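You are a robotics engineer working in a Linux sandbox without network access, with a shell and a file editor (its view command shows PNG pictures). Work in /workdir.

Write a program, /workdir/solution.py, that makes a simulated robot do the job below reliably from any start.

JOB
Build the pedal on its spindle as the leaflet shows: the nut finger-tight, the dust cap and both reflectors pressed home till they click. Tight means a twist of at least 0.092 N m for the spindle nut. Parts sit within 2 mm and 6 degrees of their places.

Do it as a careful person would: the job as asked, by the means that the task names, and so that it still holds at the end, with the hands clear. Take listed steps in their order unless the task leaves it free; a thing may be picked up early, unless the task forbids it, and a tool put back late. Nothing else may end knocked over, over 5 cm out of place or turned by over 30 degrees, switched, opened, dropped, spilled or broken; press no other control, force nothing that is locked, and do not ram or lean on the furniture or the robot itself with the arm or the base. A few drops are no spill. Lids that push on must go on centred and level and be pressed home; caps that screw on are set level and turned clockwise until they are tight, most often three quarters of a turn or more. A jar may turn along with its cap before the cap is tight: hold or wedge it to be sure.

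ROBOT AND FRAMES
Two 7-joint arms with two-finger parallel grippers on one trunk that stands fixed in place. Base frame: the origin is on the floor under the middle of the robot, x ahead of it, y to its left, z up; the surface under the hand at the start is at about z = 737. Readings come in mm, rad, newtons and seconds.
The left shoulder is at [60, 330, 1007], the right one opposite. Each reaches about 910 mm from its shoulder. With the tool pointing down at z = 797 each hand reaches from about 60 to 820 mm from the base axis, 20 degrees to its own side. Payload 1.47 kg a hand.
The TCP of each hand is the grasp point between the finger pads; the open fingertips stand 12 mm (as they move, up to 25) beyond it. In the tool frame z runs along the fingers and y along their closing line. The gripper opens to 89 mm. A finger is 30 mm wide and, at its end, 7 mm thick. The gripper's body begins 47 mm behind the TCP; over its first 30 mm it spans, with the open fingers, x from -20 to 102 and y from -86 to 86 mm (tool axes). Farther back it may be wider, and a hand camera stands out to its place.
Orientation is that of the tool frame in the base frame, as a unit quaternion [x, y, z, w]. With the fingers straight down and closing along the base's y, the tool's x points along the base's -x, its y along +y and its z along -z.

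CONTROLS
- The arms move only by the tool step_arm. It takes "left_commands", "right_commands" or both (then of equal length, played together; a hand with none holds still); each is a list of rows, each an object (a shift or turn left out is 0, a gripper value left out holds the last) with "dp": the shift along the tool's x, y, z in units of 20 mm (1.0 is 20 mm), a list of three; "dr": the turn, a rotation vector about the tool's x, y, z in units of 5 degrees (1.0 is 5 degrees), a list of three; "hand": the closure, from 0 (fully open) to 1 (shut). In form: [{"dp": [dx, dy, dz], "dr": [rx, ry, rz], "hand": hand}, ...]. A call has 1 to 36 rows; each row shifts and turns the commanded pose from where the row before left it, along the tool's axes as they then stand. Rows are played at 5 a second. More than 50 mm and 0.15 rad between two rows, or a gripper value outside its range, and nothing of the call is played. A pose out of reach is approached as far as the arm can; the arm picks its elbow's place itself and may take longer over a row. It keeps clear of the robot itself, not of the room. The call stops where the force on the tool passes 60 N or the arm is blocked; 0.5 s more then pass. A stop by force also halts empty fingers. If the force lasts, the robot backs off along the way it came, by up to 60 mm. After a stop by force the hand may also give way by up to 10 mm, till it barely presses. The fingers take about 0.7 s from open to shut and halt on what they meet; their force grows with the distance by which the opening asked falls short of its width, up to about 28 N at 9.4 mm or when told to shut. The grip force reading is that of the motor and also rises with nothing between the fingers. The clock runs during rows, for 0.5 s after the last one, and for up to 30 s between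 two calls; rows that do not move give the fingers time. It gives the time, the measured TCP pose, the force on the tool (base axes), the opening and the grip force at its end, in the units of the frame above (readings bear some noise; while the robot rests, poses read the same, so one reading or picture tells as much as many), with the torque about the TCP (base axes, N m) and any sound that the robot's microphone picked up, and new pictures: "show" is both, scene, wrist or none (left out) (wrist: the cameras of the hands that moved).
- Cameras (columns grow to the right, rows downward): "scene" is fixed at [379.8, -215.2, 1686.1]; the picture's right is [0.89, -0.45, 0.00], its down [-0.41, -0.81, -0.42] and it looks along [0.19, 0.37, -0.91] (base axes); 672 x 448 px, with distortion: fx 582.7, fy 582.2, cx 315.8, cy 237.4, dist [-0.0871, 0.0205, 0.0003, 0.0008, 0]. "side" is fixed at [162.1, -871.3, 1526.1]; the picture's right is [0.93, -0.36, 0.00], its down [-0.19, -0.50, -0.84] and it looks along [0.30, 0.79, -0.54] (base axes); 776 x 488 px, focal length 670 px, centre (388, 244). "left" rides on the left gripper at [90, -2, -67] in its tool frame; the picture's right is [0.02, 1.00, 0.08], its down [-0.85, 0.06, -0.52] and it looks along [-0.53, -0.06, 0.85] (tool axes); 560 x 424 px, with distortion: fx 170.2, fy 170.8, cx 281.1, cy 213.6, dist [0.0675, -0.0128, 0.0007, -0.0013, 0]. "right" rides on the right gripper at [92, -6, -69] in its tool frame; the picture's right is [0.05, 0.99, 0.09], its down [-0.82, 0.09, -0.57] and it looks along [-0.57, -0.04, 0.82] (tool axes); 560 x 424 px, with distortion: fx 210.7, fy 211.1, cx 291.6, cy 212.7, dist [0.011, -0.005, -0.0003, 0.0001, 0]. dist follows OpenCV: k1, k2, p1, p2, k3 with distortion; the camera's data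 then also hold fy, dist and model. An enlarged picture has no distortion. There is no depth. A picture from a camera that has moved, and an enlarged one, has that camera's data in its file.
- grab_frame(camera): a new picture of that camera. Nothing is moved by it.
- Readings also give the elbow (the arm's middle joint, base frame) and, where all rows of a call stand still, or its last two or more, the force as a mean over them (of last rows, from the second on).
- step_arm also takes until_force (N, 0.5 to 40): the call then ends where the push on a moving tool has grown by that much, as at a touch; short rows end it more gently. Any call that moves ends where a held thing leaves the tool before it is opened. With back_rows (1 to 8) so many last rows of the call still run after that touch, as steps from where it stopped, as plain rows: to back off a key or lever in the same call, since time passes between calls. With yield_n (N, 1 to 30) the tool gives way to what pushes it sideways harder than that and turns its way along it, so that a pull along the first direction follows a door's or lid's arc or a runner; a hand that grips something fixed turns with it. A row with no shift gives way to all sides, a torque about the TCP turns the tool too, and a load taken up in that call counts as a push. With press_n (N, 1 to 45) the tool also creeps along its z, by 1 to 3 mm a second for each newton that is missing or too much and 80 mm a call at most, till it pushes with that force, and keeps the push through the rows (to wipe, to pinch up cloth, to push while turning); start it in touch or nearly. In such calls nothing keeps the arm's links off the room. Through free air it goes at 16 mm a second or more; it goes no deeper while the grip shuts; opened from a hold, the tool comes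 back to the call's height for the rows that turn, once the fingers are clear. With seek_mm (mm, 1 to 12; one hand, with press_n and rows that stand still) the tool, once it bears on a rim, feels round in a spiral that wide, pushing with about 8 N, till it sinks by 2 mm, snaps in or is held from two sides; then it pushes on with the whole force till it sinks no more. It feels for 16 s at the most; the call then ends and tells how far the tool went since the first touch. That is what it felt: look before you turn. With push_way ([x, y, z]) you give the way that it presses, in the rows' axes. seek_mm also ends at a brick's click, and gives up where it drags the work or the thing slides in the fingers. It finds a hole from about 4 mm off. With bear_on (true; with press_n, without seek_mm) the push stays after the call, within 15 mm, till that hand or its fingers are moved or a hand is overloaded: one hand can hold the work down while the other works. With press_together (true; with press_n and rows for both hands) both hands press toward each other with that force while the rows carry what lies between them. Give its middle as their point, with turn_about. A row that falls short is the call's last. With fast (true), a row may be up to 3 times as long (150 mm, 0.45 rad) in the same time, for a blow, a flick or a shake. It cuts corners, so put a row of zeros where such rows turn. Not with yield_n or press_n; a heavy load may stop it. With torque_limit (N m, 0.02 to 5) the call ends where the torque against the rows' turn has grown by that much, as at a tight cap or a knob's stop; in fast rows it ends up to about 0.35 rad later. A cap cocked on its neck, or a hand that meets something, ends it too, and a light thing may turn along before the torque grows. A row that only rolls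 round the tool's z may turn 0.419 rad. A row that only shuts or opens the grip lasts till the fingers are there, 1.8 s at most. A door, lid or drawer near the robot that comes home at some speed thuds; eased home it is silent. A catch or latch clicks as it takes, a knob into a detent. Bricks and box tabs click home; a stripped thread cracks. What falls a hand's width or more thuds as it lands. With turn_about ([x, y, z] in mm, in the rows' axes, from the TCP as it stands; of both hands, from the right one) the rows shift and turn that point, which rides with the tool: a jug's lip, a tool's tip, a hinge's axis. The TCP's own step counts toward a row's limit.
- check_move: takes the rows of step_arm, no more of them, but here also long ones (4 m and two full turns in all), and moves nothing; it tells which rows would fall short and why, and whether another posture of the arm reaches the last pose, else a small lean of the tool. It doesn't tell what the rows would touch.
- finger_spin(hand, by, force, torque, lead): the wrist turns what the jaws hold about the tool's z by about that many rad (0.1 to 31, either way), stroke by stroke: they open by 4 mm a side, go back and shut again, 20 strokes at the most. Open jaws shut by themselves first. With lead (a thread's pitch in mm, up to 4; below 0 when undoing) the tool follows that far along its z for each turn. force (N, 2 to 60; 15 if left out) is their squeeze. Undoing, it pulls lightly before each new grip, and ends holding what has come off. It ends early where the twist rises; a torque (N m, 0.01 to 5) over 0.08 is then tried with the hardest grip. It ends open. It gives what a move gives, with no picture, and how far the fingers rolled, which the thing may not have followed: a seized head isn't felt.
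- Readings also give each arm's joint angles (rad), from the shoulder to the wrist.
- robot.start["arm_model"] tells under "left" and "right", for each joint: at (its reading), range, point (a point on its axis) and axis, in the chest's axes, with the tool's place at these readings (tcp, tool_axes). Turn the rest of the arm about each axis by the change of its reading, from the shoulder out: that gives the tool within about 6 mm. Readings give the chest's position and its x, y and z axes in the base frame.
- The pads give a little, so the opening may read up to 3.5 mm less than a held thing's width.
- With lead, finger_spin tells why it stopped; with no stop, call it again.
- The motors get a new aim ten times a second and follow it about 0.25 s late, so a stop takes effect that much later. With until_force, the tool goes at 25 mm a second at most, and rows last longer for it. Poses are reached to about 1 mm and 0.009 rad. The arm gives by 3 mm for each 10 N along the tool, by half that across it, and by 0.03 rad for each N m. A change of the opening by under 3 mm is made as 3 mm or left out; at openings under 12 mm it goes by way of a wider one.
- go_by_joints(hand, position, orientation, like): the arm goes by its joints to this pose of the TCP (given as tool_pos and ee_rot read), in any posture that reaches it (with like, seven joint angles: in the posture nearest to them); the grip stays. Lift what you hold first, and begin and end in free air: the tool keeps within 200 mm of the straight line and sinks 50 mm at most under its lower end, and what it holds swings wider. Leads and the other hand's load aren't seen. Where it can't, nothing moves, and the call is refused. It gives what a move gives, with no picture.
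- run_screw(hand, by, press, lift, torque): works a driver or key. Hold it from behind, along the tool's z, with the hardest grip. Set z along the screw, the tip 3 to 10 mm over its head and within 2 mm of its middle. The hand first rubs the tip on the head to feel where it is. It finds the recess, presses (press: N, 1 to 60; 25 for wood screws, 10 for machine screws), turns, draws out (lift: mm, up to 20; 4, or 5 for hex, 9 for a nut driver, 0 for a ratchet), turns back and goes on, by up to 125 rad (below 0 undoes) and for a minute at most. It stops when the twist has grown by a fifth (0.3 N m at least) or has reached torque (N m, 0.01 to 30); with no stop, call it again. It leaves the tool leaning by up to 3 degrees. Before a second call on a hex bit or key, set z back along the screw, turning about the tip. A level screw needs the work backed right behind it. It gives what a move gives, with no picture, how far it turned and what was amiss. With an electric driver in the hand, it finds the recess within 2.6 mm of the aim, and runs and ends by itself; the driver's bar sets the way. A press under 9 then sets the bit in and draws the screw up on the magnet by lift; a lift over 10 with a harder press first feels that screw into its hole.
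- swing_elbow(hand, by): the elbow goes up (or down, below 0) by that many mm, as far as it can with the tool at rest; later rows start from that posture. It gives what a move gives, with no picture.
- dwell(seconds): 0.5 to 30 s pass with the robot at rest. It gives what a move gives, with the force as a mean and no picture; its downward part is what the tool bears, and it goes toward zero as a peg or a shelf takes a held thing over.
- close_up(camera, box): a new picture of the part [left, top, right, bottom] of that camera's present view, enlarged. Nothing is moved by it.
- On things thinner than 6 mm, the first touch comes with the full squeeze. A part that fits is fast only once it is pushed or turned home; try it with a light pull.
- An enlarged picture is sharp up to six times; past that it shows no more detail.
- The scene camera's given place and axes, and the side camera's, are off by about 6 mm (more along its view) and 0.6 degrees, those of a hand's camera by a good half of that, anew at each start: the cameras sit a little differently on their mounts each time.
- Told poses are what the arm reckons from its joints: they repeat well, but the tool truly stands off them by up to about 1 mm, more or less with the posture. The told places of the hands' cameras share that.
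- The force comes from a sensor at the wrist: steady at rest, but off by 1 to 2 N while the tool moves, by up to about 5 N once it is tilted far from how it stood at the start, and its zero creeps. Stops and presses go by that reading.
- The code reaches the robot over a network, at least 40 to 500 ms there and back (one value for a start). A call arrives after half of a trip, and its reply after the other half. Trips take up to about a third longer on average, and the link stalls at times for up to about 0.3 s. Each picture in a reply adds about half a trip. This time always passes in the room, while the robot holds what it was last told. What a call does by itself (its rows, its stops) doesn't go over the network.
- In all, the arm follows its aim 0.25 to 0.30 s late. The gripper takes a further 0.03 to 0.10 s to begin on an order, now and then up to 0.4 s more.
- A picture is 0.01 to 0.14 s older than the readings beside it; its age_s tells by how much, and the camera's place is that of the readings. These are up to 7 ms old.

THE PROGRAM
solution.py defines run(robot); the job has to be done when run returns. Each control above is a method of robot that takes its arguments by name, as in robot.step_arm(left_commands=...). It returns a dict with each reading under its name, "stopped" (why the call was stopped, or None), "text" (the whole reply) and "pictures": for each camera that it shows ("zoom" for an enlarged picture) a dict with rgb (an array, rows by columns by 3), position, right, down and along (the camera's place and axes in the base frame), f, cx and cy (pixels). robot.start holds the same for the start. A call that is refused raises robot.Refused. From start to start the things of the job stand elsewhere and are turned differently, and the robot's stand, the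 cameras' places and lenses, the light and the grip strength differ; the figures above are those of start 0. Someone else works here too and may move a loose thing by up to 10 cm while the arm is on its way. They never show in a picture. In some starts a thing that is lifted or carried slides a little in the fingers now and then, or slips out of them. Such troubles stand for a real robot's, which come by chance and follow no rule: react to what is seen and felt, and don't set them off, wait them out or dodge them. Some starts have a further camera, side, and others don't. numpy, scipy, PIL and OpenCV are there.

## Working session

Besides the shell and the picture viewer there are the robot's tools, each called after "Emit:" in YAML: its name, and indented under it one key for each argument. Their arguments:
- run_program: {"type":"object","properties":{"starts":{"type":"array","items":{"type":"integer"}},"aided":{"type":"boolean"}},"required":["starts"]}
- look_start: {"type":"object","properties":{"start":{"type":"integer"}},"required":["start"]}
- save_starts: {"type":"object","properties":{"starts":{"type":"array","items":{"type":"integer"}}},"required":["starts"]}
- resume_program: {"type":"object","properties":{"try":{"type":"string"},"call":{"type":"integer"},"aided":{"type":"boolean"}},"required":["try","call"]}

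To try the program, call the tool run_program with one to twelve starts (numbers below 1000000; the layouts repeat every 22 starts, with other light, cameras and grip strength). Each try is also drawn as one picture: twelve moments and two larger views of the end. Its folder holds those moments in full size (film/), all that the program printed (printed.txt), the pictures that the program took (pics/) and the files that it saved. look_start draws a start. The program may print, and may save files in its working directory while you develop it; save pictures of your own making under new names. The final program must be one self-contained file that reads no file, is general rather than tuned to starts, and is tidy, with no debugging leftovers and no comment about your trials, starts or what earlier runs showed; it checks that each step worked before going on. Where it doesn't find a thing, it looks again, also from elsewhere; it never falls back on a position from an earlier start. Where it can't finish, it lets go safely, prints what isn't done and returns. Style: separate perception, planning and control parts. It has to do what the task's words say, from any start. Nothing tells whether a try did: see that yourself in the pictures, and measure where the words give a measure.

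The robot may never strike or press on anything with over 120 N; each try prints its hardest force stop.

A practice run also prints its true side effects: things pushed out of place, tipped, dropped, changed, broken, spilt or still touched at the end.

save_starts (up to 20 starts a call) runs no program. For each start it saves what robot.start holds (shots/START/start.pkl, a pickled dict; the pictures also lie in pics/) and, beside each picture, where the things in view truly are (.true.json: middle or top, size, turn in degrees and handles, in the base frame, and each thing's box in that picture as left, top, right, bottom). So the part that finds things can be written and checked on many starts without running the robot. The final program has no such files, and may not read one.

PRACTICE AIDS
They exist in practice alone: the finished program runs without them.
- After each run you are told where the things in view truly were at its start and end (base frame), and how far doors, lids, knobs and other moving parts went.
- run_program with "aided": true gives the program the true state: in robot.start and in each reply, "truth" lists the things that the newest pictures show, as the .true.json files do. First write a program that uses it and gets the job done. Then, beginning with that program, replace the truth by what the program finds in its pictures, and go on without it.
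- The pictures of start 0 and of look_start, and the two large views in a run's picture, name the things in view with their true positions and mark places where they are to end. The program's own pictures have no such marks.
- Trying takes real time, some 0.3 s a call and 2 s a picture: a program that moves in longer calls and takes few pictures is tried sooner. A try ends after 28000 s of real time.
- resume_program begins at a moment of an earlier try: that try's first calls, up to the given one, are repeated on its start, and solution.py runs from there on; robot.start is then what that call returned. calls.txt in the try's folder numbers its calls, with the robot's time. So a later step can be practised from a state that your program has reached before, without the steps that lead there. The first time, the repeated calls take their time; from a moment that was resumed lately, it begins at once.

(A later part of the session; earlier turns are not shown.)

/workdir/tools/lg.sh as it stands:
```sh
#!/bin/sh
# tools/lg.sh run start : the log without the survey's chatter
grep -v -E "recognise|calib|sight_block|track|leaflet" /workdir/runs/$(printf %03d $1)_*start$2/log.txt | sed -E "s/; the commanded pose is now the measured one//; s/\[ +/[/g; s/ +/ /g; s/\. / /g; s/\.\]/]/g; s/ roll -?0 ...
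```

```bash
cd /workdir && cat src/35_perception.py
```

```text
def crossing(views, points):
    """Where the lines of sight from the views through these points meet."""
    ways = [unit(point - view.eye) for view, point in zip(views, points)]
    across = [np.eye(3) - np.outer(way, way) for way in ways]
    return np.linalg.solve(sum(across), sum(a @ view.eye for a, view in zip(across, views)))


def measure(views, shape, guesses, radius, spread, blockers=()):
    """Finds the shape in each of two views and fits it to both: (the poorer agreement, pose)."""
    found = [match(view, shape, guesses, radius, spread, blockers, level=False) for view in views]
    best = best_of(found)[1]
    crossed = shift(*crossing(views, [apply(pose, shape.middle) for _, pose in found]) - apply(best, shape.middle)) @ best
    poses = [refine(views, shape, pose, spread, reach, blockers)
             for pose, reach in ((best, 1.5), (crossed, 1.5), (crossed, shape.radius / 13))]
    return best_of((min(agreement(view, shape, pose, blockers) for view in views), pose) for pose in poses)


# ---------------------------------------------------------------------------------------------
# Perception: cameras, and finding things on the table
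# ---------------------------------------------------------------------------------------------

SEEN = 0.3  # the agreement from which a shape counts as seen where it is expected
FOUND = 0.45  # the same for a search of the whole table
SURE = 0.6  # from here on no other lookout needs trying
PLAIN = 0.7  # from here on no other pose needs trying
LOOSE = [4, 4, 4, 4, 4, 4]  # the spread of a fit to a loose part
PAINTS = {"blue": (-1, 0, 1), "orange": (1, 0, -1), "red": (1, -1.6, 0.6), "green": (-1, 1.6, -0.6),
          "black": (-0.3, -0.4, -0.3)}  # weights of the logarithms of red, green and blue


def picture_pose(picture):
    pose = shift(*picture["position"])
    pose[:3, :3] = Rotation.from_matrix(np.transpose([picture[k] for k in ("right", "down", "along")])).as_matrix()
    return pose


class Camera:
    """A hand's camera. Its mount is its pose in the tool frame."""

    def __init__(self, robot, side, tool):
        self.robot, self.side = robot, side
        self.lens = robot.grab_frame(camera=side)["pictures"][side]
        self.told = self.mount = inverse(tool) @ picture_pose(self.lens)
        self.calibrated = False

    def shoot(self, points):
        """An enlarged picture of these points of the tool frame, and the tool's pose according to it."""
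        lens, local = self.lens, apply(inverse(self.mount), points)
        flat = np.clip(local[:, :2] / np.maximum(local[:, 2:], 1.0), -1.7, 1.7)
        square = np.minimum(dot(flat, flat), 3.0)[:, None]
        k1, k2 = lens.get("dist", (0, 0))[:2]
        pixels = flat * (1 + k1 * square + k2 * square ** 2) * lens["f"] + [lens["cx"], lens["cy"]]
        size = np.array(lens["rgb"].shape[1::-1])
        low, high = np.clip([pixels.min(0), pixels.max(0)], 0, size)
        extent = size * max(1 / 6, *(high - low) / size)
        corner = np.clip((low + high - extent) / 2, 0, size - extent)
        frame = [int(round(value)) for value in (*corner, *corner + extent)]
        picture = self.robot.close_up(camera=self.side, box=frame)["pictures"]["zoom"]
        return picture, picture_pose(picture) @ inverse(self.told)

    def sight_fingers(self, width, which):
        """Sightings of some of the two fingers, for calibrating."""
        poses = [fingers(np.eye(4), width)[k][1] for k in which]
        picture, _ = self.shoot(np.vstack([around(apply(pose, finger_shape().points), 9) for pose in poses]))
        return [(View(picture, self.told), pose) for pose in poses]

    def calibrate(self, sightings):
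        score, error = camera_error(sightings)
        if score > SEEN:
            self.mount, self.calibrated = error @ self.told, True


def around(points, margin):
    """Points that enclose these with a margin."""
    return (np.reshape(points, (-1, 1, 3)) + margin * np.vstack([np.eye(3), -np.eye(3)])).reshape(-1, 3)


def paint_map(view, paint):
    return np.log(view.rgb + 8) @ np.float32(PAINTS[paint])


def painted(view, part, pose, blockers=()):
    """Whether the red or green band that tells the three rings apart is as it should be for this part."""
    if part.paint not in ("red", "green", "black"):
        return True
    points = apply(pose, part.shape.cloud)
    points = points[unblocked(view, points, blockers)]
    if len(points) < 8:
        return False
    redness = paint_map(view, "red")
    green, red = np.percentile(sample(redness, view.project(points)[None]), [8, 92]) - np.median(redness)
    return part.paint == ("black" if max(red, -green) < 0.3 else "red" if red > -green else "green")


class Overhead:
    """A view redrawn as a map of a level plane, with the parts hidden by known things marked."""

    def __init__(self, view, low, high, height, cell):
        xs, ys = np.meshgrid(*[np.arange(a, b, cell) for a, b in zip(low, high)])
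        self.view, self.cell, self.points = view, cell, np.dstack([xs, ys, np.full(xs.shape, height)])
        self.pixels = view.project(self.points)
        blur = max(0.3, 0.4 * cell / np.median(view.grain(self.points)))
        self.tones = np.log(sample(cv2.GaussianBlur(view.rgb, (0, 0), blur), self.pixels) + 8)

    def blurred(self, image, size):
        return cv2.GaussianBlur(image, (0, 0), size / self.cell)

    def open_to_view(self, things):
        hidden = np.zeros(self.view.size[::-1], np.uint8)
        for shape, pose in [*things, *self.view.blockers]:
            pixels = np.clip(self.view.project(around(apply(pose, shape.points), 2.5)), -1e4, 1e4)
            cv2.fillConvexPoly(hidden, cv2.convexHull(pixels.astype(np.int32)), 255)
        return (sample(hidden, self.pixels) == 0) & self.view.shows(self.points)

    def contrast(self):
        """The tones against those of the ground round about."""
        ground = cv2.medianBlur(np.uint8(70 * (self.tones - 2)), 2 * int(45 / self.cell) + 1)
        return self.tones - (np.float32(ground) / 70 + 2)

    def peaks(self, scores, count, apart):
        """The highest (score, point), keeping a distance from each other."""
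        scores, found = scores.copy(), []
        while len(found) < count and scores.max() > 0:
            row, col = np.unravel_index(scores.argmax(), scores.shape)
            found.append((float(scores[row, col]), self.points[row, col]))
            cv2.circle(scores, (int(col), int(row)), int(apart / self.cell), 0, -1)
        return found

    def spots(self, part, things):
        """Places that look like the part in colour and size."""
        likeness = self.contrast @ np.float32(PAINTS[part.paint])
        size = 2.5 if part.paint == "orange" else min(part.shape.radius / 2.2, 10)
        scores = self.blurred(likeness * self.open_to_view(things), size)
        window = np.ones((2 * int(2.5 * size / self.cell) + 1,) * 2, np.uint8)
        scores = np.minimum(scores, cv2.morphologyEx(scores, cv2.MORPH_TOPHAT, window))
        return self.peaks(scores, 6, max(12, 0.6 * part.shape.radius))

    def busy_spots(self, part, things):
        """Places with edges in all directions, as on bare steel, which has no colour of its own."""
        fine = self.blurred(self.tones, 0.7)
        slope = cv2.Scharr(fine, -1, 1, 0) + 1j * cv2.Scharr(fine, -1, 0, 1)
        field = (slope ** 2).sum(-1) * self.open_to_view(things)
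        total, real, imaginary = [self.blurred(np.float32(values), 0.5 * part.shape.radius)
                                  for values in (abs(field), field.real, field.imag)]
        return self.peaks(np.sqrt(np.maximum(total - np.hypot(real, imaginary), 0)), 6, 14)


def block_spots(overhead):
    """Places where something blue-grey is ringed by wood."""
    blueness = overhead.blurred(overhead.tones @ np.float32(PAINTS["blue"]), 6)

    def ring(radius):
        return np.array([ndimage.shift(blueness, radius / overhead.cell * spin[:2, 0], order=0, mode="nearest")
                         for spin in spins(22.5)])
    scores = np.percentile(ring(32), 25, axis=0) - np.percentile(ring(80), 75, axis=0)
    return [point for _, point in overhead.peaks(np.float32(scores * overhead.open_to_view([])), 3, 60)]


def sight_block(view, point):
    """The view and a pose, of any size, in which the block shows near this point; None if it does not."""
    guesses = [shift(*point) @ spin @ grown(size) for spin in spins(5, 90) for size in (0.88, 0.92, 0.96, 1.0, 1.05)]
    score, pose = match(view, block_shape(), guesses, 35, [5, 5, 10, 0.3, 0.3, 5])
    return (view, pose) if score > FOUND else None


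def size_block(sightings):
    """The block's pose and scale from two sightings."""
    (views, poses), shape = zip(*sightings), block_shape()
    middles = [apply(pose, 27 * UP) for pose in poses]
    ratio = length(crossing(views, middles) - views[0].eye) / length(middles[0] - views[0].eye)
    pose = refine(views, shape, about(views[0].eye, grown(ratio)) @ poses[0], [4, 4, 4, 0.6, 0.6, 2, 0.03], 2.5)
    return upright(pose, np.zeros(3)), float(length(pose[:3, 0]))


def track_board(view, scene):
    """Brings the places of the board and of the block up to date from one view, as far as they show in it."""
    def tracked(shape, pose):
        guesses = [pose @ turn(z=angle) for angle in range(-42, 43, 3)]
        score, found = match(view, shape, guesses, 110, [5, 5, 0.001, 0.001, 0.001, 5])
        return upright(found, np.zeros(3)) if score > SEEN else pose

    scene.move_board(tracked(scene.board_shape, scene.board))
    scene.move_block(tracked(scene.block_shape, scene.block))


def board_side(view, block, scale):
    """The square block's pose, turned so that the board and its fittings lie as in the view."""
    shapes = [board_shape(), *fitting_shapes()[3:]]
    return best_of((sum(Trace(view, shape, block @ spin @ grown(scale)).best_shift(1, 4)[0] for shape in shapes),
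                    block @ spin) for spin in spins(90))[1]


def find_leaflet(view, scene):
    """The pose of the sheet, from the step to white at its foot behind the board; None if there is none."""
    brightness = cv2.GaussianBlur(-paint_map(view, "black"), (0, 0), 1)
    depths, sides = np.arange(150, 380, 2.0), np.arange(-400, 401, 10.0)
    grid = np.dstack([*np.meshgrid(depths, sides), np.zeros((len(sides), len(depths)))])
    found = []
    for angle in np.arange(-30, 31):
        frame = placed(scene.board, [*scene.board[:2, 3], scene.table]) @ turn(z=angle)
        points = apply(frame, grid)
        seen = view.shows(points) & ~scene.over_board(points - 10 * frame[:3, 0])
        step = ndimage.correlate1d(sample(brightness, view.project(points)), np.repeat([-1, 0, 1], [5, 1, 5]) / 5, 1)
        scores = ndimage.uniform_filter1d(np.where(seen, np.tanh(2 * step), 0.15), 41, 0, mode="constant")
        row, col = np.unravel_index(scores.argmax(), scores.shape)
        found.append((scores[row, col], frame @ shift(*grid[row, col])))
    score, pose = best_of(found)
    return pose if score > 0.25 else None


def resting_guesses(view, scene, part, point, rotations):
    """The part lying in each of these ways, so that its middle shows where this point does."""
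    poses, pixel = [], view.project(point)
    for rotation in rotations:
        middle = point
        for _ in range(2):
            pose = part.resting(rotation, scene.ground(middle))
            middle = view.cast(pixel, apply(pose, part.shape.middle))
        poses.append(part.resting(rotation, scene.ground(middle)))
    return poses


def leads(overheads, scene, part):
    """The places where the part is most likely to lie, by colour, by texture and by outline."""
    things = scene.things(*scene.fittings[:len(PEGS)] if part.round else ())[1:]
    cues = [Overhead.spots] * (part.paint in PAINTS) + [Overhead.busy_spots] * (part.paint in ("steel", "red", "green"))
    ranked = []
    for cue in cues:
        found = sorted(((strength, overhead.view, point) for overhead in overheads
                        for strength, point in cue(overhead, part, things)), key=lambda entry: -entry[0])
        for strength, view, point in found[:10 if len(part.rests) < 30 else 4]:
            grain = view.grain(point)
            shrink = max(1, round(part.shape.radius / 32 / grain))
            outline = max(Trace(view, part.shape, guess).best_shift(shrink, 0.6 * part.shape.radius / grain)[0]
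                          for guess in resting_guesses(view, scene, part, point, part.rests))
            ranked.append((outline * np.sqrt(strength / found[0][0]), point))
    points = []
    for _, point in sorted(ranked, key=lambda entry: -entry[0]):
        if all(length(point - other) > 10 for other in points):
            points.append(point)
    return points[:4]


def recognise(view, scene, part, point):
    """How well the part shows near this point, lying on any face or propped up: (agreement, pose)."""
    blockers, shape = scene.standing(part.shape), part.shape

    def best(rotations):
        guesses = resting_guesses(view, scene, part, point, rotations)
        _, pose = match(view, shape, guesses, 6 + 0.6 * shape.radius, LOOSE, blockers)
        return best_of(match(view, shape, swivelled(part, pose @ flip, 5), 4, LOOSE, blockers) for flip in part.flips)

    score, pose = best(part.rests)
    if part.round and score < PLAIN:
        propped = best([spin @ turn(x=lean) for spin in spins(30) for lean in (20, 40, 60, 80)])
        score, pose = best_of([(score, pose), propped]) if propped[0] > PLAIN - 0.1 else (score, pose)
    rested, = resting_guesses(view, scene, part, apply(pose, shape.middle), [placed(part.squared(pose, 12), 0)])
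    return score * painted(view, part, pose, blockers), rested


def swivelled(part, pose, angle):
    """The pose, and the same turned to each side by this angle."""
    return [about(apply(pose, part.shape.middle), turn(z=k * angle)) @ pose for k in (0, -1, 1)]


# ---------------------------------------------------------------------------------------------
# Perception: measuring from close by
# ---------------------------------------------------------------------------------------------

def gauge(views, scene, pose):
    """Brings the kit's size up to date from two views of the body, its largest part. Returns the body's pose."""
    body, blockers = scene.body, scene.standing(scene.body.shape)
    growth = length(refine(views, body.shape, pose, LOOSE + [0.02], 1.2, blockers)[:3, 0])
    scene.gauged.append(scene.scale * growth)
    if abs(np.median(scene.gauged) - scene.scale) > 0.002:
        scene.resize(float(np.median(scene.gauged)))
    return refine(views, body.shape, pose, LOOSE, 1.2, blockers)


def measure_loose(views, scene, part):
    """Brings a loose part's pose up to date. Returns whether it is still where it was seen."""
    blockers, middle = scene.standing(part.shape), part.middle
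    score, pose = best_of(measure(views, part.shape, swivelled(part, part.pose @ flip, 10), 14, LOOSE, blockers)
                          for flip in part.flips)
    if score < SEEN or not any(painted(view, part, pose, blockers) for view in views):
        return False
    pose = part.squared(gauge(views, scene, pose) if part is scene.body and score > FOUND else pose, 8)
    offset = apply(pose, part.shape.middle) - middle
    if length(offset) < 8:
        scene.reframe(shift(*offset[:2]))
    rise = apply(pose, part.shape.points)[:, 2].min() - scene.ground(middle + offset)[2]
    if abs(rise) < 5:
        scene.reframe(shift(z=rise))
    part.pose = pose
    return True


def measure_upright(views, scene, shape, pose, period):
    """Measures a thing that may have slid or turned about its upright axis: (agreement, pose)."""
    found = (-1.0, pose)
    for angles in ((0, -5, 5), np.arange(0, period, 6)):
        guesses = [(found[1] if found[0] > FOUND else pose) @ turn(z=angle) for angle in angles]
        found = best_of([found, measure(views, shape, guesses, 14, [4, 4, 4, 0.1, 0.1, 3], scene.standing(shape))])
        if found[0] > SURE + 0.05:
            break
    turned = heading(found[1][:3, 0]) - heading(pose[:3, 0])
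    return found[0], found[1] @ turn(z=wrapped(turned, period) - turned)


def measure_fixture(views, scene):
    """Brings the poses of the block and of the body on it up to date. Returns whether they were seen."""
    body = scene.body
    score, pose = measure_upright(views, scene, scene.block_shape, scene.block, 90)
    block = upright(pose, UP * SPINDLE_TIP * scene.scale) if score > FOUND else scene.block
    if not body.mounted:
        scene.move_block(block)
        return score > FOUND
    score, pose = measure_upright(views, scene, body.shape, body.pose, 180)
    if score < FOUND:
        return False
    pose = upright(gauge(views, scene, pose) if score > SURE else pose, UP * 0.9 * body.shape.high[2])
    if body.seated:  # it hides much of the block, and tells the spindle's place better
        block = placed(block, place(pose) - place(body.seat.home))
    scene.move_block(block)
    scene.move_body(pose)
    if body.seated and not scene.top_bearing.seated:  # till then it may lean
        score, block = measure(views, thread_shape().scaled(scene.scale), [block], 3, [1, 1, 0.1, 0.01, 0.01, 0.01],
                               scene.standing(scene.block_shape))
        if score > FOUND:
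            scene.block = placed(scene.block, [*block[:2, 3], scene.block[2, 3]])
    return True


def measure_mounted(views, scene, part):
    """Brings up to date the pose of a part that was let go on its seat. Returns whether it is still there."""
    home, blockers = scene.home(part), scene.standing(part.shape)
    heights = np.arange(0, max(apply(inverse(home), place(part.pose))[2], 0) + 4, 4)
    turns = spins(15, 60) if part.seat.threaded else [np.eye(4)]
    guesses = [home @ shift(z=height) @ spin for height in heights for spin in turns]
    score, pose = measure(views, part.shape, guesses, 3, [0.5, 0.5, 3, 3, 3, 6], blockers)
    offset = apply(inverse(home), place(pose))
    if score < SEEN or length(offset[:2]) > 4 or offset[2] < -3:
        return False
    part.pose = pose
    return any(painted(view, part, pose, blockers) for view in views)


def height_above_home(scene, part):
    return part.middle[2] - apply(scene.home(part), part.shape.middle)[2]


def body_skew(scene):
    """How far the mounted body's wings are turned from the board's long side."""
    return wrapped(heading(scene.body.pose[:3, 0]) - heading(scene.block[:3, 1]), 180)


def measure_held(view, tool, part, expected):
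    """The held part's pose in the tool frame, or None. It may have slid, swung or rolled between the pads."""
    pivot, sideways = UP * (fingertip(10) - 6), turn(z=heading(tool[:3, 1]) - 90)
    spread = [0.7, 0.5, 2, 0.5, 2, 0.5 if part.keyed else 4]
    swung = [about(pivot, turn(y=angle)) @ expected for angle in range(-48, 49, 8)]
    rolled = [expected @ turn(z=angle) for angle in range(-24, 25, 8)]
    for guesses, radius in (([expected], 2), (swung + rolled, 12)):
        score, pose = match(view, part.shape, tool @ np.array(guesses), radius, spread, axes=sideways, level=False)
        if score > SURE:
            break
    return inverse(tool) @ pose if score > SEEN else None
```

```bash
cd /workdir && tools/lg.sh 32 11 | grep -E "fixture|touch|SETBACK" | cut -c1-230 | head -60
```

```text
106 fixture True [604.42 18.64 760.53] yaw -19.0 20:0.79 21:0.71 =0.71 t0.2
130 touch seal left cost 5.5 w 0 end [596 24 832] face 146 lean 52 foot [-20.08 0 28.4 ]
140 fixture True [603.85 18.17 759.75] yaw -18.9 24:0.72 25:0.77 =0.71 t0.2
140 touch seal left cost 5.6 w 0 end [594 21 831] face 161 lean 52 foot [-20.3 -0 28.11]
196 fixture True [603.78 18.13 759.99] yaw -19.0 26:0.79 27:0.74 =0.73 t0.3
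196 touch seal left cost 5.7 w 0 end [600 27 832] face 116 lean 45 foot [-17.38 0 31.03]
254 fixture True [604.56 18.12 759.89] yaw -19.0 28:0.75 29:0.71 =0.75 t0.3
254 touch seal left cost 6.1 w 0 end [596 16 831] face -169 lean 52 foot [-20.95 -0 27.26]
312 fixture True [604.41 17.2 759.64] yaw -19.0 30:0.74 31:0.79 =0.75 t0.3
312 touch seal left cost 6.4 w 0 end [597 11 832] face -139 lean 45 foot [-16.99 -0 31.43]
369 fixture True [604.93 16.97 759.71] yaw -19.0 32:0.78 33:0.76 =0.75 t0.3
369 touch seal left cost 5.8 w 0 end [606 25 832] face 86 lean 45 foot [-18.24 0 30.17]
420 fixture True [605.25 17.8 759.42] yaw -19.0 34:0.82 35:0.84 =0.81 t0.3
477 fixture True [604.89 17.07 760.05] yaw -18.9 38:0.80 39:0.80 =0.80 t0.1
514 touch red bearing right cost 4.8 w 0 end [598 14 838] face -154 lean 45 foot [-20.41 0 30.61]
521 fixture True [604.98 17.1 759.72] yaw -18.9 42:0.73 43:0.80 =0.75 t0.1
521 touch red bearing right cost 4.8 w 0 end [598 14 838] face -154 lean 45 foot [-20.38 0 30.64]
577 fixture True [605.14 17.12 759.99] yaw -18.9 44:0.78 45:0.77 =0.75 t0.1
577 touch red bearing right cost 5.1 w 0 end [601 10 838] face -124 lean 45 foot [-19.7 -0 31.32]
615 fixture True [604.81 17.23 759.85] yaw -18.9 46:0.81 47:0.80 =0.76 t0.2
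665 fixture True [605.18 17.71 758.91] yaw -18.9 50:0.83 51:0.77 =0.74 t0.1
706 touch body right cost 1.1 w 0 end [605 18 906] face -154 lean -0 foot [0 0 107.95]
715 fixture True [604.86 17.44 758.94] yaw -19.0 body [3.94 1.17 9 ] yaw -158.4 54:0.76 55:0.74 =0.73 t0.1 54:0.72 55:0.64 =0.66 t0.4 g0.974/0.973
715 touch body right cost 1.0 w 0 end [605 17 906] face -154 lean -0 foot [0 0 107.95]
751 fixture True [605.46 17.7 759.03] yaw -19.0 body [0.47 1.28 0.44] yaw -158.2 56:0.77 57:0.75 =0.72 t0.2 56:0.66 57:0.73 =0.74 t0.8 g0.970/0.973
751 touch body right cost 2.4 w 31 end [606 19 887] face -143 lean -0 foot [0 0 88.12]
761 fixture True [605.47 17.63 759.64] yaw -19.0 body [0.5 1.25 0 ] yaw -158.3 58:0.80 59:0.74 =0.73 t0.1 58:0.72 59:0.71 =0.74 t0.8 g0.972/0.973 58:0.81 59:0.83 =0.73 t0.0
786 fixture True [605.66 17.38 759.63] yaw -19.0 body [0.52 0.89 0 ] yaw -90.1 60:0.33 61:0.79 =0.52 t0.1 60:0.32 61:0.50 =0.52 t0.1 60:0.33 61:0.27 =0.26 t0.1 60:0.74 61:0.73 =0.73 t0.5 g0.969/0.973 60:0.82 61:0.82 =0.82 t0.0
839 fixture True [605.72 18.04 760.44] yaw -19.1 body [0.52 0.93 0 ] yaw -90.1 64:0.69 65:0.84 =0.71 t0.3 64:0.77 65:0.75 =0.75 t0.6 g0.969/0.973 64:0.90 65:0.82 =0.82 t0.0
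867 touch green bearing left cost 0.9 w 0 end [606 18 907] face 146 lean -0 foot [0 0 34.59]
874 fixture True [606.62 18.8 760.02] yaw -19.1 body [-0 0 0] yaw -90.0 68:0.83 69:0.67 =0.68 t0.2 68:0.62 69:0.70 =0.71 t0.6 g0.972/0.973 68:-0.01 69:0.21 =0.20 t0.0
874 touch green bearing left cost 0.9 w 0 end [607 19 907] face 146 lean -0 foot [-0.01 0 34.59]
932 fixture True [606.19 17.81 760.16] yaw -19.1 body [0 0 0] yaw -87.5 70:0.77 71:0.49 =0.62 t0.2 70:0.77 71:0.48 =0.60 t0.3 70:0.75 71:0.73 =0.73 t0.0 g0.969/0.973 70:-0.05 71:0.70 =0.20 t0.0
972 fixture True [606.14 18.12 760.11] yaw -19.0 body [0 0 0] yaw -87.6 74:0.75 75:0.89 =0.83 t0.2 74:0.75 75:0.80 =0.77 t0.1 g0.972/0.973
993 touch nut left cost 0.1 w 13 end [606 18 907] face 176 lean -0 foot [0 0 26.89]
1004 fixture True [605.9 18.04 759.8 ] yaw -19.1 body [0 0 0] yaw -87.6 78:0.85 79:0.42 =0.66 t0.2 78:0.75 79:0.70 =0.71 t0.1 g0.973/0.973
1004 touch nut left cost 0.1 w 13 end [606 18 906] face 176 lean -0 foot [0 0 26.89]
1152 fixture True [605.82 17.82 759.68] yaw -19.2 body [0 0 0] yaw -87.6 80:0.85 81:0.43 =0.68 t0.2 80:0.79 81:0.69 =0.70 t0.1 g0.974/0.973
1192 fixture True [605.99 18.2 759.53] yaw -19.1 body [-0 0 0] yaw -87.6 84:0.59 85:0.45 =0.52 t0.4 84:0.67 85:0.78 =0.72 t0.2 84:0.69 85:0.77 =0.70 t0.1 g0.976/0.973
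1225 touch dust cap left cost 0.0 w 0 end [606 18 921] face 148 lean -0 foot [0 -0 47.48]
1233 fixture True [606.21 17.87 759.6 ] yaw -19.0 body [0 0 0] yaw -87.5 89:0.84 90:0.64 =0.71 t0.2 89:0.73 90:0.76 =0.69 t0.1 g0.971/0.973
1233 touch dust cap left cost 0.0 w 0 end [606 18 921] face 148 lean -0 foot [-0.04 0 47.48]
1266 fixture True [606.27 17.74 759.59] yaw -19.1 body [0 0 0] yaw -87.6 91:0.84 92:0.59 =0.65 t0.1 91:0.75 92:0.76 =0.66 t0.1 g0.974/0.973
1302 fixture True [606.44 17.73 760.11] yaw -19.1 body [0 0 0] yaw -87.2 95:0.85 96:0.90 =0.84 t0.0 95:0.77 96:0.79 =0.76 t0.1 g0.970/0.973
1331 touch first reflector left cost 0.5 w 0 end [595 -21 895] face 114 lean -0 foot [0 -0 78.07]
1341 fixture True [606.84 18.29 759.93] yaw -19.2 body [0 0 0] yaw -86.8 99:0.85 100:0.67 =0.67 t0.1 99:0.74 100:0.75 =0.71 t0.1 g0.972/0.973
1341 touch first reflector left cost 0.5 w 0 end [596 -21 895] face 114 lean -0 foot [-0.15 0 78.07]
1370 fixture True [606.59 17.5 760.6 ] yaw -19.0 body [0 -0 0] yaw -84.4 101:0.71 102:0.85 =0.66 t0.1 101:0.75 102:0.73 =0.76 t0.3 g0.966/0.973
1370 touch first reflector left cost 0.8 w 0 end [597 -22 895] face 77 lean -0 foot [0.14 -0 78.07]
1400 fixture True [606.8 17.6 759.75] yaw -19.0 body [0 0 0] yaw -82.9 103:0.82 104:0.84 =0.82 t0.1 103:0.78 104:0.78 =0.77 t0.4 g0.974/0.973
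1400 touch first reflector left cost 0.9 w 0 end [598 -22 895] face -142 lean -0 foot [0.03 0 78.07]
1433 fixture True [606.38 16.87 759.78] yaw -19.0 body [0 0 0] yaw -81.5 105:0.45 106:0.94 =0.64 t0.0 105:0.60 106:0.94 =0.64 t0.1 105:0.71 106:0.71 =0.73 t0.4 g0.971/0.973
1433 touch first reflector left cost 1.5 w 0 end [599 -23 895] face 39 lean -0 foot [-0.03 -0 78.07]
1469 fixture True [607.26 17.01 759.97] yaw -19.1 body [0 0 0] yaw -79.1 107:0.88 108:0.73 =0.73 t0.1 107:0.75 108:0.77 =0.77 t0.2 g0.971/0.973
1469 touch first reflector left cost 1.6 w 0 end [601 -23 895] face -98 lean -0 foot [-0.09 0 78.07]
1508 fixture True [606.77 16.89 759.96] yaw -18.9 body [0 0 0] yaw -77.6 109:0.93 110:0.84 =0.79 t0.0 109:0.72 110:0.67 =0.70 t0.1 g0.968/0.973
1508 touch first reflector left cost 2.3 w 0 end [602 -23 898] face 123 lean 30 foot [-40.37 0 70.64]
1542 fixture True [606.68 17.3 759.93] yaw -19.0 body [0 0 0] yaw -74.7 111:0.87 112:0.82 =0.81 t0.1 111:0.76 112:0.63 =0.67 t0.3 g0.971/0.973
1542 touch first reflector left cost 2.4 w 0 end [604 -23 895] face 126 lean -0 foot [0.09 -0 78.07]
1570 fixture True [606.98 17.42 760.06] yaw -19.0 body [0 -0 0] yaw -71.9 113:0.76 114:0.82 =0.71 t0.1 113:0.76 114:0.77 =0.75 t0.3 g0.971/0.973
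```

```bash
cd /workdir && tools/lg.sh 32 11 | awk '$1>1260 && $1<1440' | grep -v "^[0-9]* fixture" | cut -c1-260; echo; tools/lg.sh 32 11 | awk '$1>100 && $1<430' | grep -E "press|mounted" | cut -c1-330
```

```text
1266 mounted dust cap True [-0.17 -0.34 0.71] yaw 2.8 tilt 1.7 high 160 91:0.81 92:0.88 =0.73 t1.7 
1266 transfer first reflector left cost 3.8 w 4 pick [635 -111 824] face 160 lean 15 end [577 -16 895] face 163 lean 15 h 13.7 foot [1.17 -0 67.43]
1277 not reached [1.14 -0.62 0.38] [-0.34 0.23 -0.23]
1281 loose first reflector True [654.99 -118.69 784.75] [654.99 -118.69 759.32] yaw 69.1 table 747.6 93:0.90 94:0.86 =0.84 t0.1 
1281 transfer first reflector left cost 3.7 w 4 pick [638 -112 824] face 159 lean 15 end [579 -18 895] face 163 lean 15 h 13.7 foot [1.17 -0 67.43]
1293 work_free True -10.6:0 w 4.8
1293 transfer first reflector left cost 0.7 w 4 end [579 -18 895] face 163 lean 15 h 13.7 foot [1.17 -0 67.43]
1298 not reached [-0.69 0.5 -1.57] [-0.39 0.28 -0.3 ]
1302 held d(tool) [1.02 -0.29 -1.17] rot [0.15 -0.99 0.2 ] 97:0.86
1310 held d(tool) [1.11 -0.06 -1.79] rot [-0.01 -0.64 0.04] 98:0.85
1318 press [9 5 1.8] 9.1 9.2:0 w 4.8
1328 press [31.4 8 4 ] 31.8 8.6:-1 12.5:0 19.8:0 23.6:1 27.6:1 31.8:0 w 4.8
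1331 touch first reflector left cost 0.5 w 0 end [595 -21 895] face 114 lean -0 foot [0 -0 78.07]
1341 mounted first reflector True [0.06 0.46 1.02] yaw -1.1 tilt 0.6 high -27 99:0.88 100:0.85 =0.86 t0.6 
1341 touch first reflector left cost 0.5 w 0 end [596 -21 895] face 114 lean -0 foot [-0.15 0 78.07]
1360 press [10.1 20 3.5] 3.9 3.0:1 3.3:5 3.5:9 3.7:14 3.8:17 3.9:21 3.3:3 w 0.0
1370 mounted first reflector True [-0.36 0.43 0.84] yaw -2.8 tilt 0.5 high 45 101:0.87 102:0.84 =0.82 t0.5 
1370 touch first reflector left cost 0.8 w 0 end [597 -22 895] face 77 lean -0 foot [0.14 -0 78.07]
1390 press [9.9 20 3.5] 4.5 3.9:4 4.1:7 4.2:12 4.2:16(-4,3) 4.4:19 4.5:21 4.0:0 w 0.0
1400 mounted first reflector True [-0.16 -0.34 0.86] yaw 0.4 tilt 0.9 high 134 103:0.89 104:0.80 =0.79 t0.9 
1400 touch first reflector left cost 0.9 w 0 end [598 -22 895] face -142 lean -0 foot [0.03 0 78.07]
1424 press [10 20 3.5] 3.8 2.9:2 3.1:6 3.2:9 3.6:14 3.7:17 3.8:20 3.2:2 w 0.0
1433 mounted first reflector True [-0.16 -0.01 0.97] yaw 0.9 tilt 0.4 high 141 105:0.82 106:0.72 =0.69 t0.4 
1433 touch first reflector left cost 1.5 w 0 end [599 -23 895] face 39 lean -0 foot [-0.03 -0 78.07]

118 press [9 5 1.8] 9.9 10.0:0 w 23.2
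127 press [25.6 8 4 ] 26.6 4.6:0 27.4:0 w 23.2
140 mounted seal True [-0.44 -0.97 29.55] yaw -0.6 tilt 1.5 high -56 24:0.85 25:0.86 =0.82 t1.5 
168 press [38.8 38 3.5] 8.7 2.0:1 2.3:6 2.5:11(-4,2) 2.8:15(-4,3) 3.1:17 3.6:22(-4,2) 4.6:24 5.9:26 6.3:31 7.4:34 7.8:38(-4,3) 8.2:38 8.7:39 8.1:0(4,-1) w 13.2
185 press [30.2 38 3 ] 4.5 -0.3:4 -0.1:6 0.2:10 0.7:14 0.8:16 1.4:20 1.5:21 1.8:25 2.4:28 2.9:31 3.3:35 4.1:38 4.5:39 3.4:1['stopped in row 5 (left hand): the held thing left the tool'] w 13.2
196 mounted seal True [0.27 0.32 22.53] yaw -1.4 tilt 12.9 high 166 26:0.41 27:0.42 =0.48 t12.9 
228 press [33.9 38 3.5] 12.0 1.2:3 1.6:7 3.2:11 5.9:13(-4,2) 6.1:16(-4,2) 6.8:20(-4,3) 8.1:22 9.7:25 11.5:29(-4,4) 11.7:32 11.8:38(-5,4) 12.0:40 10.8:2 w 12.8
242 press [21.9 38 3 ] 2.4 -0.9:3 -0.4:9(-4,3) -0.3:12 -0.1:14 0.1:20(-3,4) 0.3:22 0.6:28(-4,4) 0.9:31 1.2:34 1.8:36 2.4:40(-3,4) 1.5:0 w 12.8
254 mounted seal True [0.17 0.25 14.14] yaw -0.4 tilt 9.7 high -49 28:0.83 29:0.79 =0.81 t9.7 
287 press [25 38 3.5] 7.9 1.3:3 1.7:8 2.2:12 4.1:12 4.9:17 5.1:22(-5,2) 5.6:26 5.9:30(-4,2) 6.2:34(-4,3) 7.1:38(-4,2) 7.9:39 7.0:2 w 13.2
302 press [17 38 3] 1.6 -1.0:6 -0.7:8 -0.7:12 0.0:15 0.1:20(-3,4) 0.5:23 0.5:26 1.0:30 1.1:34 1.5:38 1.4:37 1.6:41(-4,2) 0.5:1 w 12.8
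312 mounted seal True [-0.64 -0.09 11.3 ] yaw -0.4 tilt 11.7 high -164 30:0.70 31:0.78 =0.73 t11.7 
344 press [22.5 38 3.5] 8.5 2.2:2 2.5:6 2.7:11 4.2:14(-4,2) 4.6:18(-4,2) 6.7:19 7.7:22 7.9:27(-4,2) 8.1:31(-4,2) 8.2:35(-4,3) 8.5:39(-4,3) 7.8:1['stopped in row 4 (left hand): the held thing left the tool'] w 13.6
359 press [14 38 3] 2.2 0.2:3 0.4:8 0.6:11 0.7:15(-5,2) 1.0:18 1.1:23(-4,2) 1.3:27 1.5:30(-5,3) 1.9:31 2.2:37(-4,2) 2.2:39 1.4:0['stopped in row 4 (left hand): the held thing left the tool'] w 13.2
369 mounted seal True [-0.22 0.06 6.56] yaw -1.1 tilt 8.9 high 24 32:0.86 33:0.83 =0.79 t8.9 
409 press [17.3 38 3.5] 9.2 1.8:3 2.3:8 2.8:12 4.2:15 4.3:21(-4,3) 4.5:24(-5,2) 5.0:29 7.9:28 8.7:33 8.8:37(-4,2) 9.2:39 9.6:2['stopped in row 4 (left hand): the held thing left the tool'] w 13.2
420 mounted seal True [0.09 0.11 0.54] yaw -0.5 tilt 4.8 high -85 34:0.80 35:0.85 =0.80 t4.8 
```

```bash
cd /workdir && tools/lg.sh 32 9 | grep -n "first reflector" | head -3; tools/lg.sh 32 9 | sed -n '/transfer first reflector/,$p' | grep -v "^[0-9]* fixture" | head -24 | cut -c1-260
```

```text
152:1024 transfer first reflector right cost 3.5 w 4 pick [736 -190 808] face 174 lean 5 end [642 -68 875] face 171 lean 5 h 13.0 foot [-10.8 -0 63.4]
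153:1047 loose first reflector True [732.75 -189.34 765.94] [732.75 -189.34 741.68] yaw 84.0 table 730.5 98:0.82 99:0.85 =0.81 t0.1 
154:1047 transfer first reflector right cost 3.5 w 4 pick [738 -190 806] face 174 lean 5 end [643 -68 873] face 171 lean 5 h 13.0 foot [-10.8 -0 63.4]
1024 transfer first reflector right cost 3.5 w 4 pick [736 -190 808] face 174 lean 5 end [642 -68 875] face 171 lean 5 h 13.0 foot [-10.8 -0 63.4]
1047 loose first reflector True [732.75 -189.34 765.94] [732.75 -189.34 741.68] yaw 84.0 table 730.5 98:0.82 99:0.85 =0.81 t0.1 
1047 transfer first reflector right cost 3.5 w 4 pick [738 -190 806] face 174 lean 5 end [643 -68 873] face 171 lean 5 h 13.0 foot [-10.8 -0 63.4]
1057 work_free True -11.2:0 w 4.7
1057 transfer first reflector right cost 1.8 w 4 end [643 -68 873] face 171 lean 5 h 13.0 foot [-10.8 -0 63.4]
1063 not reached [0.34 -0.23 -1.28] [-0.06 0.06 0.15]
1066 held d(tool) [0.16 -0.2 -0.49] rot [-0.14 -1.29 0.39] 102:0.84
1072 held d(tool) [0.25 -0.14 -0.28] rot [0.11 -0.08 0.19] 103:0.81
1078 press [9 5 1.8] 9.5 2.2:-1 5.8:0 7.8:0 9.7:0 w 4.7
1085 press [29.3 8 4 ] 29.9 20.8:0 24.2:0 29.9:0 30.0:0 w 4.7
1088 touch first reflector right cost 0.4 w 0 end [637 -67 873] face -99 lean -0 foot [-0 0 75.73]
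1096 not reached [0.18 -0.86 -0.86] [-0.32 0.02 -0.13]
1099 mounted first reflector True [1.11 -1.2 1.15] yaw -2.4 tilt 1.9 high -153 104:0.67 105:0.80 =0.70 t1.9 
1099 touch first reflector right cost 0.4 w 0 end [636 -67 873] face -120 lean -0 foot [0.47 0 75.73]
1116 press [10.3 20 3.5] 5.4 4.0:4 4.1:8 4.4:12 4.6:16 5.3:19 5.4:22 4.4:3 w 0.0
1124 mounted first reflector True [0.15 -0.43 1.05] yaw -1.0 tilt 0.9 high 174 106:0.78 107:0.75 =0.69 t0.9 
1124 touch first reflector right cost 1.2 w 0 end [641 -77 873] face -76 lean -5 foot [16.64 -0 75.54]
1142 press [10.1 20 3.5] 4.6 3.3:1 3.7:5 4.1:9 4.2:13 4.4:16 4.6:21 3.6:3 w 0.0
1149 mounted first reflector True [-0.19 0.45 1.17] yaw -0.2 tilt 0.4 high 29 108:0.75 109:0.79 =0.73 t0.4 
1149 touch first reflector right cost 1.3 w 0 end [646 -75 873] face 126 lean 5 foot [-16.74 0 75.53]
1172 press [10.2 20 3.5] 4.6 3.9:4 4.2:9 4.4:12 4.6:16 4.7:19 4.6:21 3.8:2 w 0.0
1180 mounted first reflector True [-0.13 -0.2 1.38] yaw 0.8 tilt 0.8 high 161 110:0.87 111:0.88 =0.87 t0.8 
1180 touch first reflector right cost 1.4 w 0 end [641 -67 872] face 88 lean -0 foot [0.07 0 75.73]
1197 press [10.5 20 3.5] 4.2 3.8:5 3.9:9 4.0:12 4.1:17 4.2:21 3.7:3 w 0.0
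```

```bash
cd /workdir && for s in 5 7; do echo == $s; tools/lg.sh 32 $s | sed -n '/transfer nut/,/transfer dust/p' | sed -E 's/ [0-9]+:-?0\.[0-9]+//g; s/ =0\.[0-9]+ t[0-9.]+//g' | cut -c1-300; done
```

```text
== 5
609 transfer nut left cost 2.4 w 12 pick [612 232 786] face 118 lean -0 end [614 70 907] face 151 lean -0 h 7.0 foot [7 -0 26.56]
622 loose nut True [615.31 225.59 763.47] [615.31 225.59 759.28] yaw -1.4 table 748.1 
622 transfer nut left cost 2.4 w 12 pick [612 232 786] face 119 lean -0 end [614 70 907] face 151 lean -0 h 7.0 foot [7 -0 26.56]
634 work_free True -10.9:-1 w 12.0
634 transfer nut left cost 0.0 w 12 end [614 70 907] face 151 lean -0 h 7.0 foot [7 -0 26.56]
642 fixture True [619.83 66.25 759.64] yaw 1.2 body [-0 0 0] yaw 89.9 g0.925/0.928
642 held d(tool) [-0.04 0.02 -0.16] rot [0.07 0.77 0.04]
649 held d(tool) [0.05 -0.01 -0.05] rot [0.09 -0.01 0.1 ]
654 press [5.8 5 1.8] 5.7 3.6:1 5.7:0 5.7:0 w 12.0
658 is_held_down True 0.0:-6 0.0:-2 w 12.0
661 touch nut left cost 0.1 w 12 end [620 66 900] face -179 lean -0 foot [0 0 26.86]
670 fixture True [619.82 66.39 759.88] yaw 1.4 body [0 0 0] yaw 89.8 g0.921/0.928
670 mounted nut True [0 0.04 6.55] yaw 0.0 tilt 0.2 high 84 
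670 touch nut left cost 0.1 w 12 end [620 66 901] face -179 lean -0 foot [0 0 26.86]
740 reply left ['fingers rolled: 18.85', 'strokes: 7'] [620 67 904] face 1 lean -0 roll -1 w 19.1 F [-0.2 -0.2 -0.4]
804 reply left ['fingers rolled: 13.753', 'strokes: 7', 'stopped: the twist at the wrist rose to the torque asked for'] [620 66 902] face 154 lean 0 roll 1 w 19.6 F [-0.3 -0.1 -0.6]
813 fixture True [619.83 66.62 760 ] yaw 1.4 body [0 -0 0] yaw 89.8 g0.919/0.928
813 mounted nut True [0.11 0.03 0.56] yaw 38.5 tilt 0.4 high 54 
813 transfer dust cap right cost 1.0 w 30 pick [632 -154 774] face -160 lean 5 end [619 66 896] face -149 lean 5 h 0.9 foot [-0.75 0 25.64]
== 7
680 transfer nut right cost 2.2 w 13 pick [638 -286 776] face -159 lean 5 end [645 -58 913] face -150 lean 5 h 7.3 foot [-7.4 -0 26.73]
692 not reached [-1.09 0.78 0.42] [0.09 -0.44 0.25]
696 loose nut True [633.31 -289.07 752.08] [633.31 -289.07 747.72] yaw 10.2 table 747.7 
696 transfer nut right cost 2.1 w 13 pick [626 -290 774] face -170 lean -0 end [634 -66 912] face -150 lean -0 h 7.3 foot [7 -0 26.75]
707 work_free True -4.4:-1 -11.7:0 w 12.4
707 transfer nut right cost 0.0 w 13 end [634 -66 912] face -150 lean -0 h 7.3 foot [7 -0 26.75]
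714 fixture True [639.44 -62.43 760.29] yaw 0.2 body [0 0 0] yaw -89.1 g0.964/0.962
714 held d(tool) [-0.16 -0.01 -0.01] rot [0.02 0.69 0.36]
719 held d(tool) [-0.04 0.01 0.05] rot [-0 0.04 -0.1 ]
725 press [5.9 5 1.8] 5.8 5.7:0 w 12.4
730 is_held_down True 0.0:-6 -0.1:-3 w 12.9
734 touch nut right cost 0.1 w 13 end [639 -62 905] face -180 lean -0 foot [0 0 26.88]
740 fixture True [639.44 -62.48 760.62] yaw 0.2 body [-0 0 0] yaw -89.0 g0.959/0.962
740 mounted nut True [0.34 0.27 6.17] yaw 1.9 tilt 0.2 high -21 
740 touch nut right cost 0.1 w 13 end [639 -62 906] face -178 lean -0 foot [0 0 26.88]
811 reply right ['fingers rolled: 18.151', 'strokes: 7'] [640 -62 910] face 42 lean 0 w 20.0 F [-0.4 -0.4 0.1]
875 reply right ['fingers rolled: 12.706', 'strokes: 7', 'stopped: the twist at the wrist rose to the torque asked for'] [639 -61 907] face -154 lean 0 w 20.0 F [0.1 -0.3 -0.1]
885 fixture True [638.91 -61.51 760.62] yaw -13.8 body [0 0 0] yaw -88.7 g0.960/0.962
885 mounted nut True [0.23 0.18 0.21] yaw 41.4 tilt 0.5 high -89 
885 transfer dust cap right cost 1.3 w 31 pick [507 -105 775] face 155 lean -0 end [632 -64 901] face -163 lean -0 h 0.9 foot [7 -0 25.94]
```

```bash
cd /workdir && for s in 3 6 7 8; do tools/lg.sh 32 $s | grep -E "press \[[0-9. ]+ 20 " | cut -c1-250; done; grep -n "" runs/032_start11/calls.txt | awk 'NR<4' | cut -c1-200; cat dev/t_green.py | head -30
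```

```text
1222 press [10.1 20 3.5] 4.2 3.0:1 3.4:5 3.5:9 4.2:12['heard: snap'] 4.2:0 w 0.0
1352 press [10.5 20 3.5] 4.0 2.2:1 2.9:5 4.0:8['heard: snap'] 3.8:1 w 0.0
868 press [10.3 20 3.5] 3.8 2.5:1 3.8:4['heard: snap'] 3.7:1 w 0.0
950 press [10.5 20 3.5] 4.4 3.0:1 4.4:5['heard: snap'] 4.3:1 w 0.0
1061 press [10.2 20 3.5] 4.8 3.3:2 3.7:6 3.9:10 4.8:14['heard: snap'] 4.6:2 w 0.0
1185 press [10.5 20 3.5] 4.9 3.4:4 3.6:7 3.7:12(-4,-2) 3.9:14 4.9:17['heard: snap'] 4.7:0 w 0.0
1426 press [10.6 20 3.5] 5.5 3.9:3 4.2:7 4.4:11 5.5:15['heard: snap'] 5.3:1 w 0.0
1526 press [10.3 20 3.5] 4.8 3.4:6 3.6:9 3.4:13 3.7:18 3.8:19 4.8:20['heard: snap'] 4.6:2 w 0.0
1:1 0.2 s grab_frame
2:2 0.7 s grab_frame
3:3 2.5 s swing_elbow

np.set_printoptions(precision=1, suppress=True, linewidth=220)
def run(robot):
    arm=Arm(robot,'right'); axis=np.array(AXIS)
    arm.grip(10.2)
    tool=placed(arm.pose,axis+[0,0,24.8+3])
    arm.move(shift(z=25)@tool); arm.move(tool,4)
    zero=arm.force; z0=tool[2,3]; out=[]
    def show(t): out.append(f"{t}:{z0-arm.measured[2,3]:.1f}{arm.force-zero}{'S' if arm.reply['stopped'] else ''}")
    def load(F):
        for _ in range(20):
            l=arm.force-zero
            if l[2]>F: break
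            arm.move(shift(*np.clip(0.25*l[:2],-2,2),-min(3.5,max(F-l[2],1.8)))@arm.pose)
        show('load')
    def wig(name,vs):
        base=arm.pose; pv=axis+place(base)-place(arm.measured)
        for v in vs:
            arm.move(about(pv,turn(*v))@base); show(name)
    x,y=tool[:3,0],tool[:3,1]
    load(34)
    for m in MODES:
        if m=='twist': wig(m,[UP*15,-UP*15,UP*0])
        if m=='roll': wig(m,[x*4,-x*4,x*0])
        if m=='pitch': wig(m,[y*4,-y*4,y*0])
        load(34)
    print('\n'.join(out))
```

```bash
cd /workdir && cat > tools/lq.sh <<'E'
#!/bin/sh
# tools/lq.sh run start from to : the log between two robot times, without match scores
/workdir/tools/lg.sh $1 $2 | awk -v a=${3:-0} -v b=${4:-99999} '$1>=a && $1<=b' | sed -E 's/ [0-9]+:-?[01]\.[0-9][0-9]//g; s/ t[0-9]+\.[0-9]//g; s/ g0\.[0-9]+\/[01]\.[0-9]+//g' | cut -c1-${W:-280}
E
chmod +x tools/lq.sh; tools/lq.sh 32 8 | sed -n '/transfer red/,/transfer body/p' | head -40
```

```text
188 transfer red bearing right cost 7.0 w 24 pick [551 44 774] face -115 lean 45 end [614 -93 809] face -146 lean 45 h 0.0 foot [-9.1 0 19.5]
196 ELBOW [131.9, 412.0, 1284.1] [-77 21 102 138 -45 14 33] [541 -74 848] face 139 lean 52 left_commands
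198 reply left ['the left forearm leant on something, up to 48 N', 'stopped in row 3 (left hand): the arm was blocked (forearm on something outside)'] [520 106 976] face 154 lean 33 roll 7 w 70.1 F [0.1 -0.1 0.2]
198 ELBOW [112.0, 430.2, 1283.2] [-88 24 112 138 -39 21 28] [523 81 959] face 152 lean 36 roll 6 left_commands
200 not reached [32.2 -283.9 -157.5] [-17.08 24.09 23.81]
202 reply left ['the left forearm leant on something, up to 39 N', 'stopped in row 3 (left hand): the arm was blocked (forearm on something outside)'] [517 118 980] face 155 lean 32 roll 7 w 70.1 F [-0.1 -0.2 0.1]
203 not reached [32.5 -283 -157.4] [-17.05 23.95 23.57]
206 reply left ['the left forearm leant on something, up to 34 N', 'stopped in row 4 (left hand): the arm was blocked (forearm on something outside)'] [517 131 988] face 156 lean 31 roll 7 w 70.1 F [0.1 -0.1 0.1]
207 not reached [32.6 -283 -157.3] [-16.83 23.95 23.71]
207 SETBACK the left hand did not get where it was sent
207 transfer red bearing right cost 7.0 w 24 pick [551 44 774] face -115 lean 45 end [614 -93 809] face -146 lean 45 h 0.0 foot [-9.1 0 19.5]
210 reply left ['the left forearm leant on something, up to 34 N', 'stopped in row 4 (left hand): the arm was blocked (forearm on something outside)'] [516 147 995] face 158 lean 30 roll 7 w 70.1 F [0 -0.1 0 ]
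212 not reached [32.7 -282.2 -157.6] [-16.95 23.95 23.7 ]
213 reply left ['the left forearm leant on something, up to 20 N', 'stopped in row 4 (left hand): the arm was blocked (forearm on something outside)'] [515 145 995] face 158 lean 29 roll 7 w 70.1 F [0 0 0.1]
215 reply left ['the left forearm leant on something, up to 8 N'] [523 83 959] face 152 lean 36 roll 6 w 70.1 F [0.5 0.1 0 ]
215 not reached [33 -281.6 -157.7] [-16.91 24.19 23.23]
216 reply left ['the left forearm leant on something, up to 23 N', 'stopped in row 4 (left hand): the arm was blocked (forearm on something outside)'] [517 144 993] face 158 lean 30 roll 7 w 70.1 F [0 -0.1 0.1]
218 reply left ['the left forearm leant on something, up to 4 N'] [523 84 960] face 152 lean 36 roll 7 w 70.1 F [-0.1 0.3 0.1]
218 not reached [32.8 -281.4 -157.5] [-17.03 24.07 23.34]
218 SETBACK the left hand did not get where it was sent
218 transfer red bearing right cost 7.0 w 24 pick [551 44 774] face -115 lean 45 end [614 -93 809] face -146 lean 45 h 0.0 foot [-9.1 0 19.5]
220 reply left ['the left forearm leant on something, up to 36 N', 'stopped in row 4 (left hand): the arm was blocked (forearm on something outside)'] [516 138 992] face 157 lean 31 roll 7 w 70.1 F [0.1 -0.2 0.2]
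222 reply left ['the left forearm leant on something, up to 15 N'] [523 84 959] face 152 lean 35 roll 7 w 70.1 F [-0.1 -0.3 0.1]
222 not reached [33 -281.2 -157.6] [-17.03 23.6 23.23]
224 reply left ['the left forearm leant on something, up to 41 N', 'stopped in row 4 (left hand): the arm was blocked (forearm on something outside)'] [517 138 989] face 157 lean 30 roll 7 w 70.1 F [0.1 -0.2 0.2]
225 reply left ['the left forearm leant on something, up to 10 N'] [524 85 960] face 153 lean 36 roll 7 w 70.1 F [0.4 0.2 0 ]
225 not reached [33.7 -280.3 -157.2] [-16.88 23.94 22.88]
227 reply left ['the left forearm leant on something, up to 34 N', 'stopped in row 4 (left hand): the arm was blocked (forearm on something outside)'] [516 135 988] face 157 lean 30 roll 7 w 70.1 F [0 -0.2 0.2]
229 not reached [34.1 -279.7 -156.7] [-16.61 23.92 22.66]
229 SETBACK the left hand did not get where it was sent
229 transfer red bearing right cost 7.0 w 24 pick [551 44 774] face -115 lean 45 end [614 -93 809] face -146 lean 45 h 0.0 foot [-9.1 0 19.5]
232 reply left ['the left forearm leant on something, up to 21 N', 'stopped in row 5 (left hand): the arm was blocked (forearm on something outside)'] [516 148 996] face 158 lean 29 roll 7 w 70.1 F [0.1 0 -0.2]
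233 reply left ['the left forearm leant on something, up to 6 N'] [525 86 960] face 153 lean 36 roll 7 w 70.1 F [0.3 -0.1 0.1]
233 not reached [34.9 -279.4 -156.9] [-16.73 24.02 22.76]
235 reply left ['the left forearm leant on something, up to 15 N', 'stopped in row 4 (left hand): the arm was blocked (forearm on something outside)'] [516 148 995] face 158 lean 30 roll 7 w 70.1 F [-0.1 -0.1 0.1]
236 reply left ['the left forearm leant on something, up to 7 N'] [526 87 961] face 153 lean 36 roll 6 w 70.1 F [0.3 0.1 -0.2]
236 not reached [35.9 -278.4 -156.3] [-16.61 24.4 22.55]
238 reply left ['the left forearm leant on something, up to 19 N', 'stopped in row 4 (left hand): the arm was blocked (forearm on something outside)'] [517 148 994] face 158 lean 30 roll 7 w 70.1 F [-0.2 -0.1 0.2]
239 reply left ['the left forearm leant on something, up to 12 N'] [526 88 961] face 153 lean 36 roll 7 w 70.1 F [0.1 0.2 0.1]
239 not reached [36.4 -277.2 -156.1] [-16.56 24.38 22.07]
```

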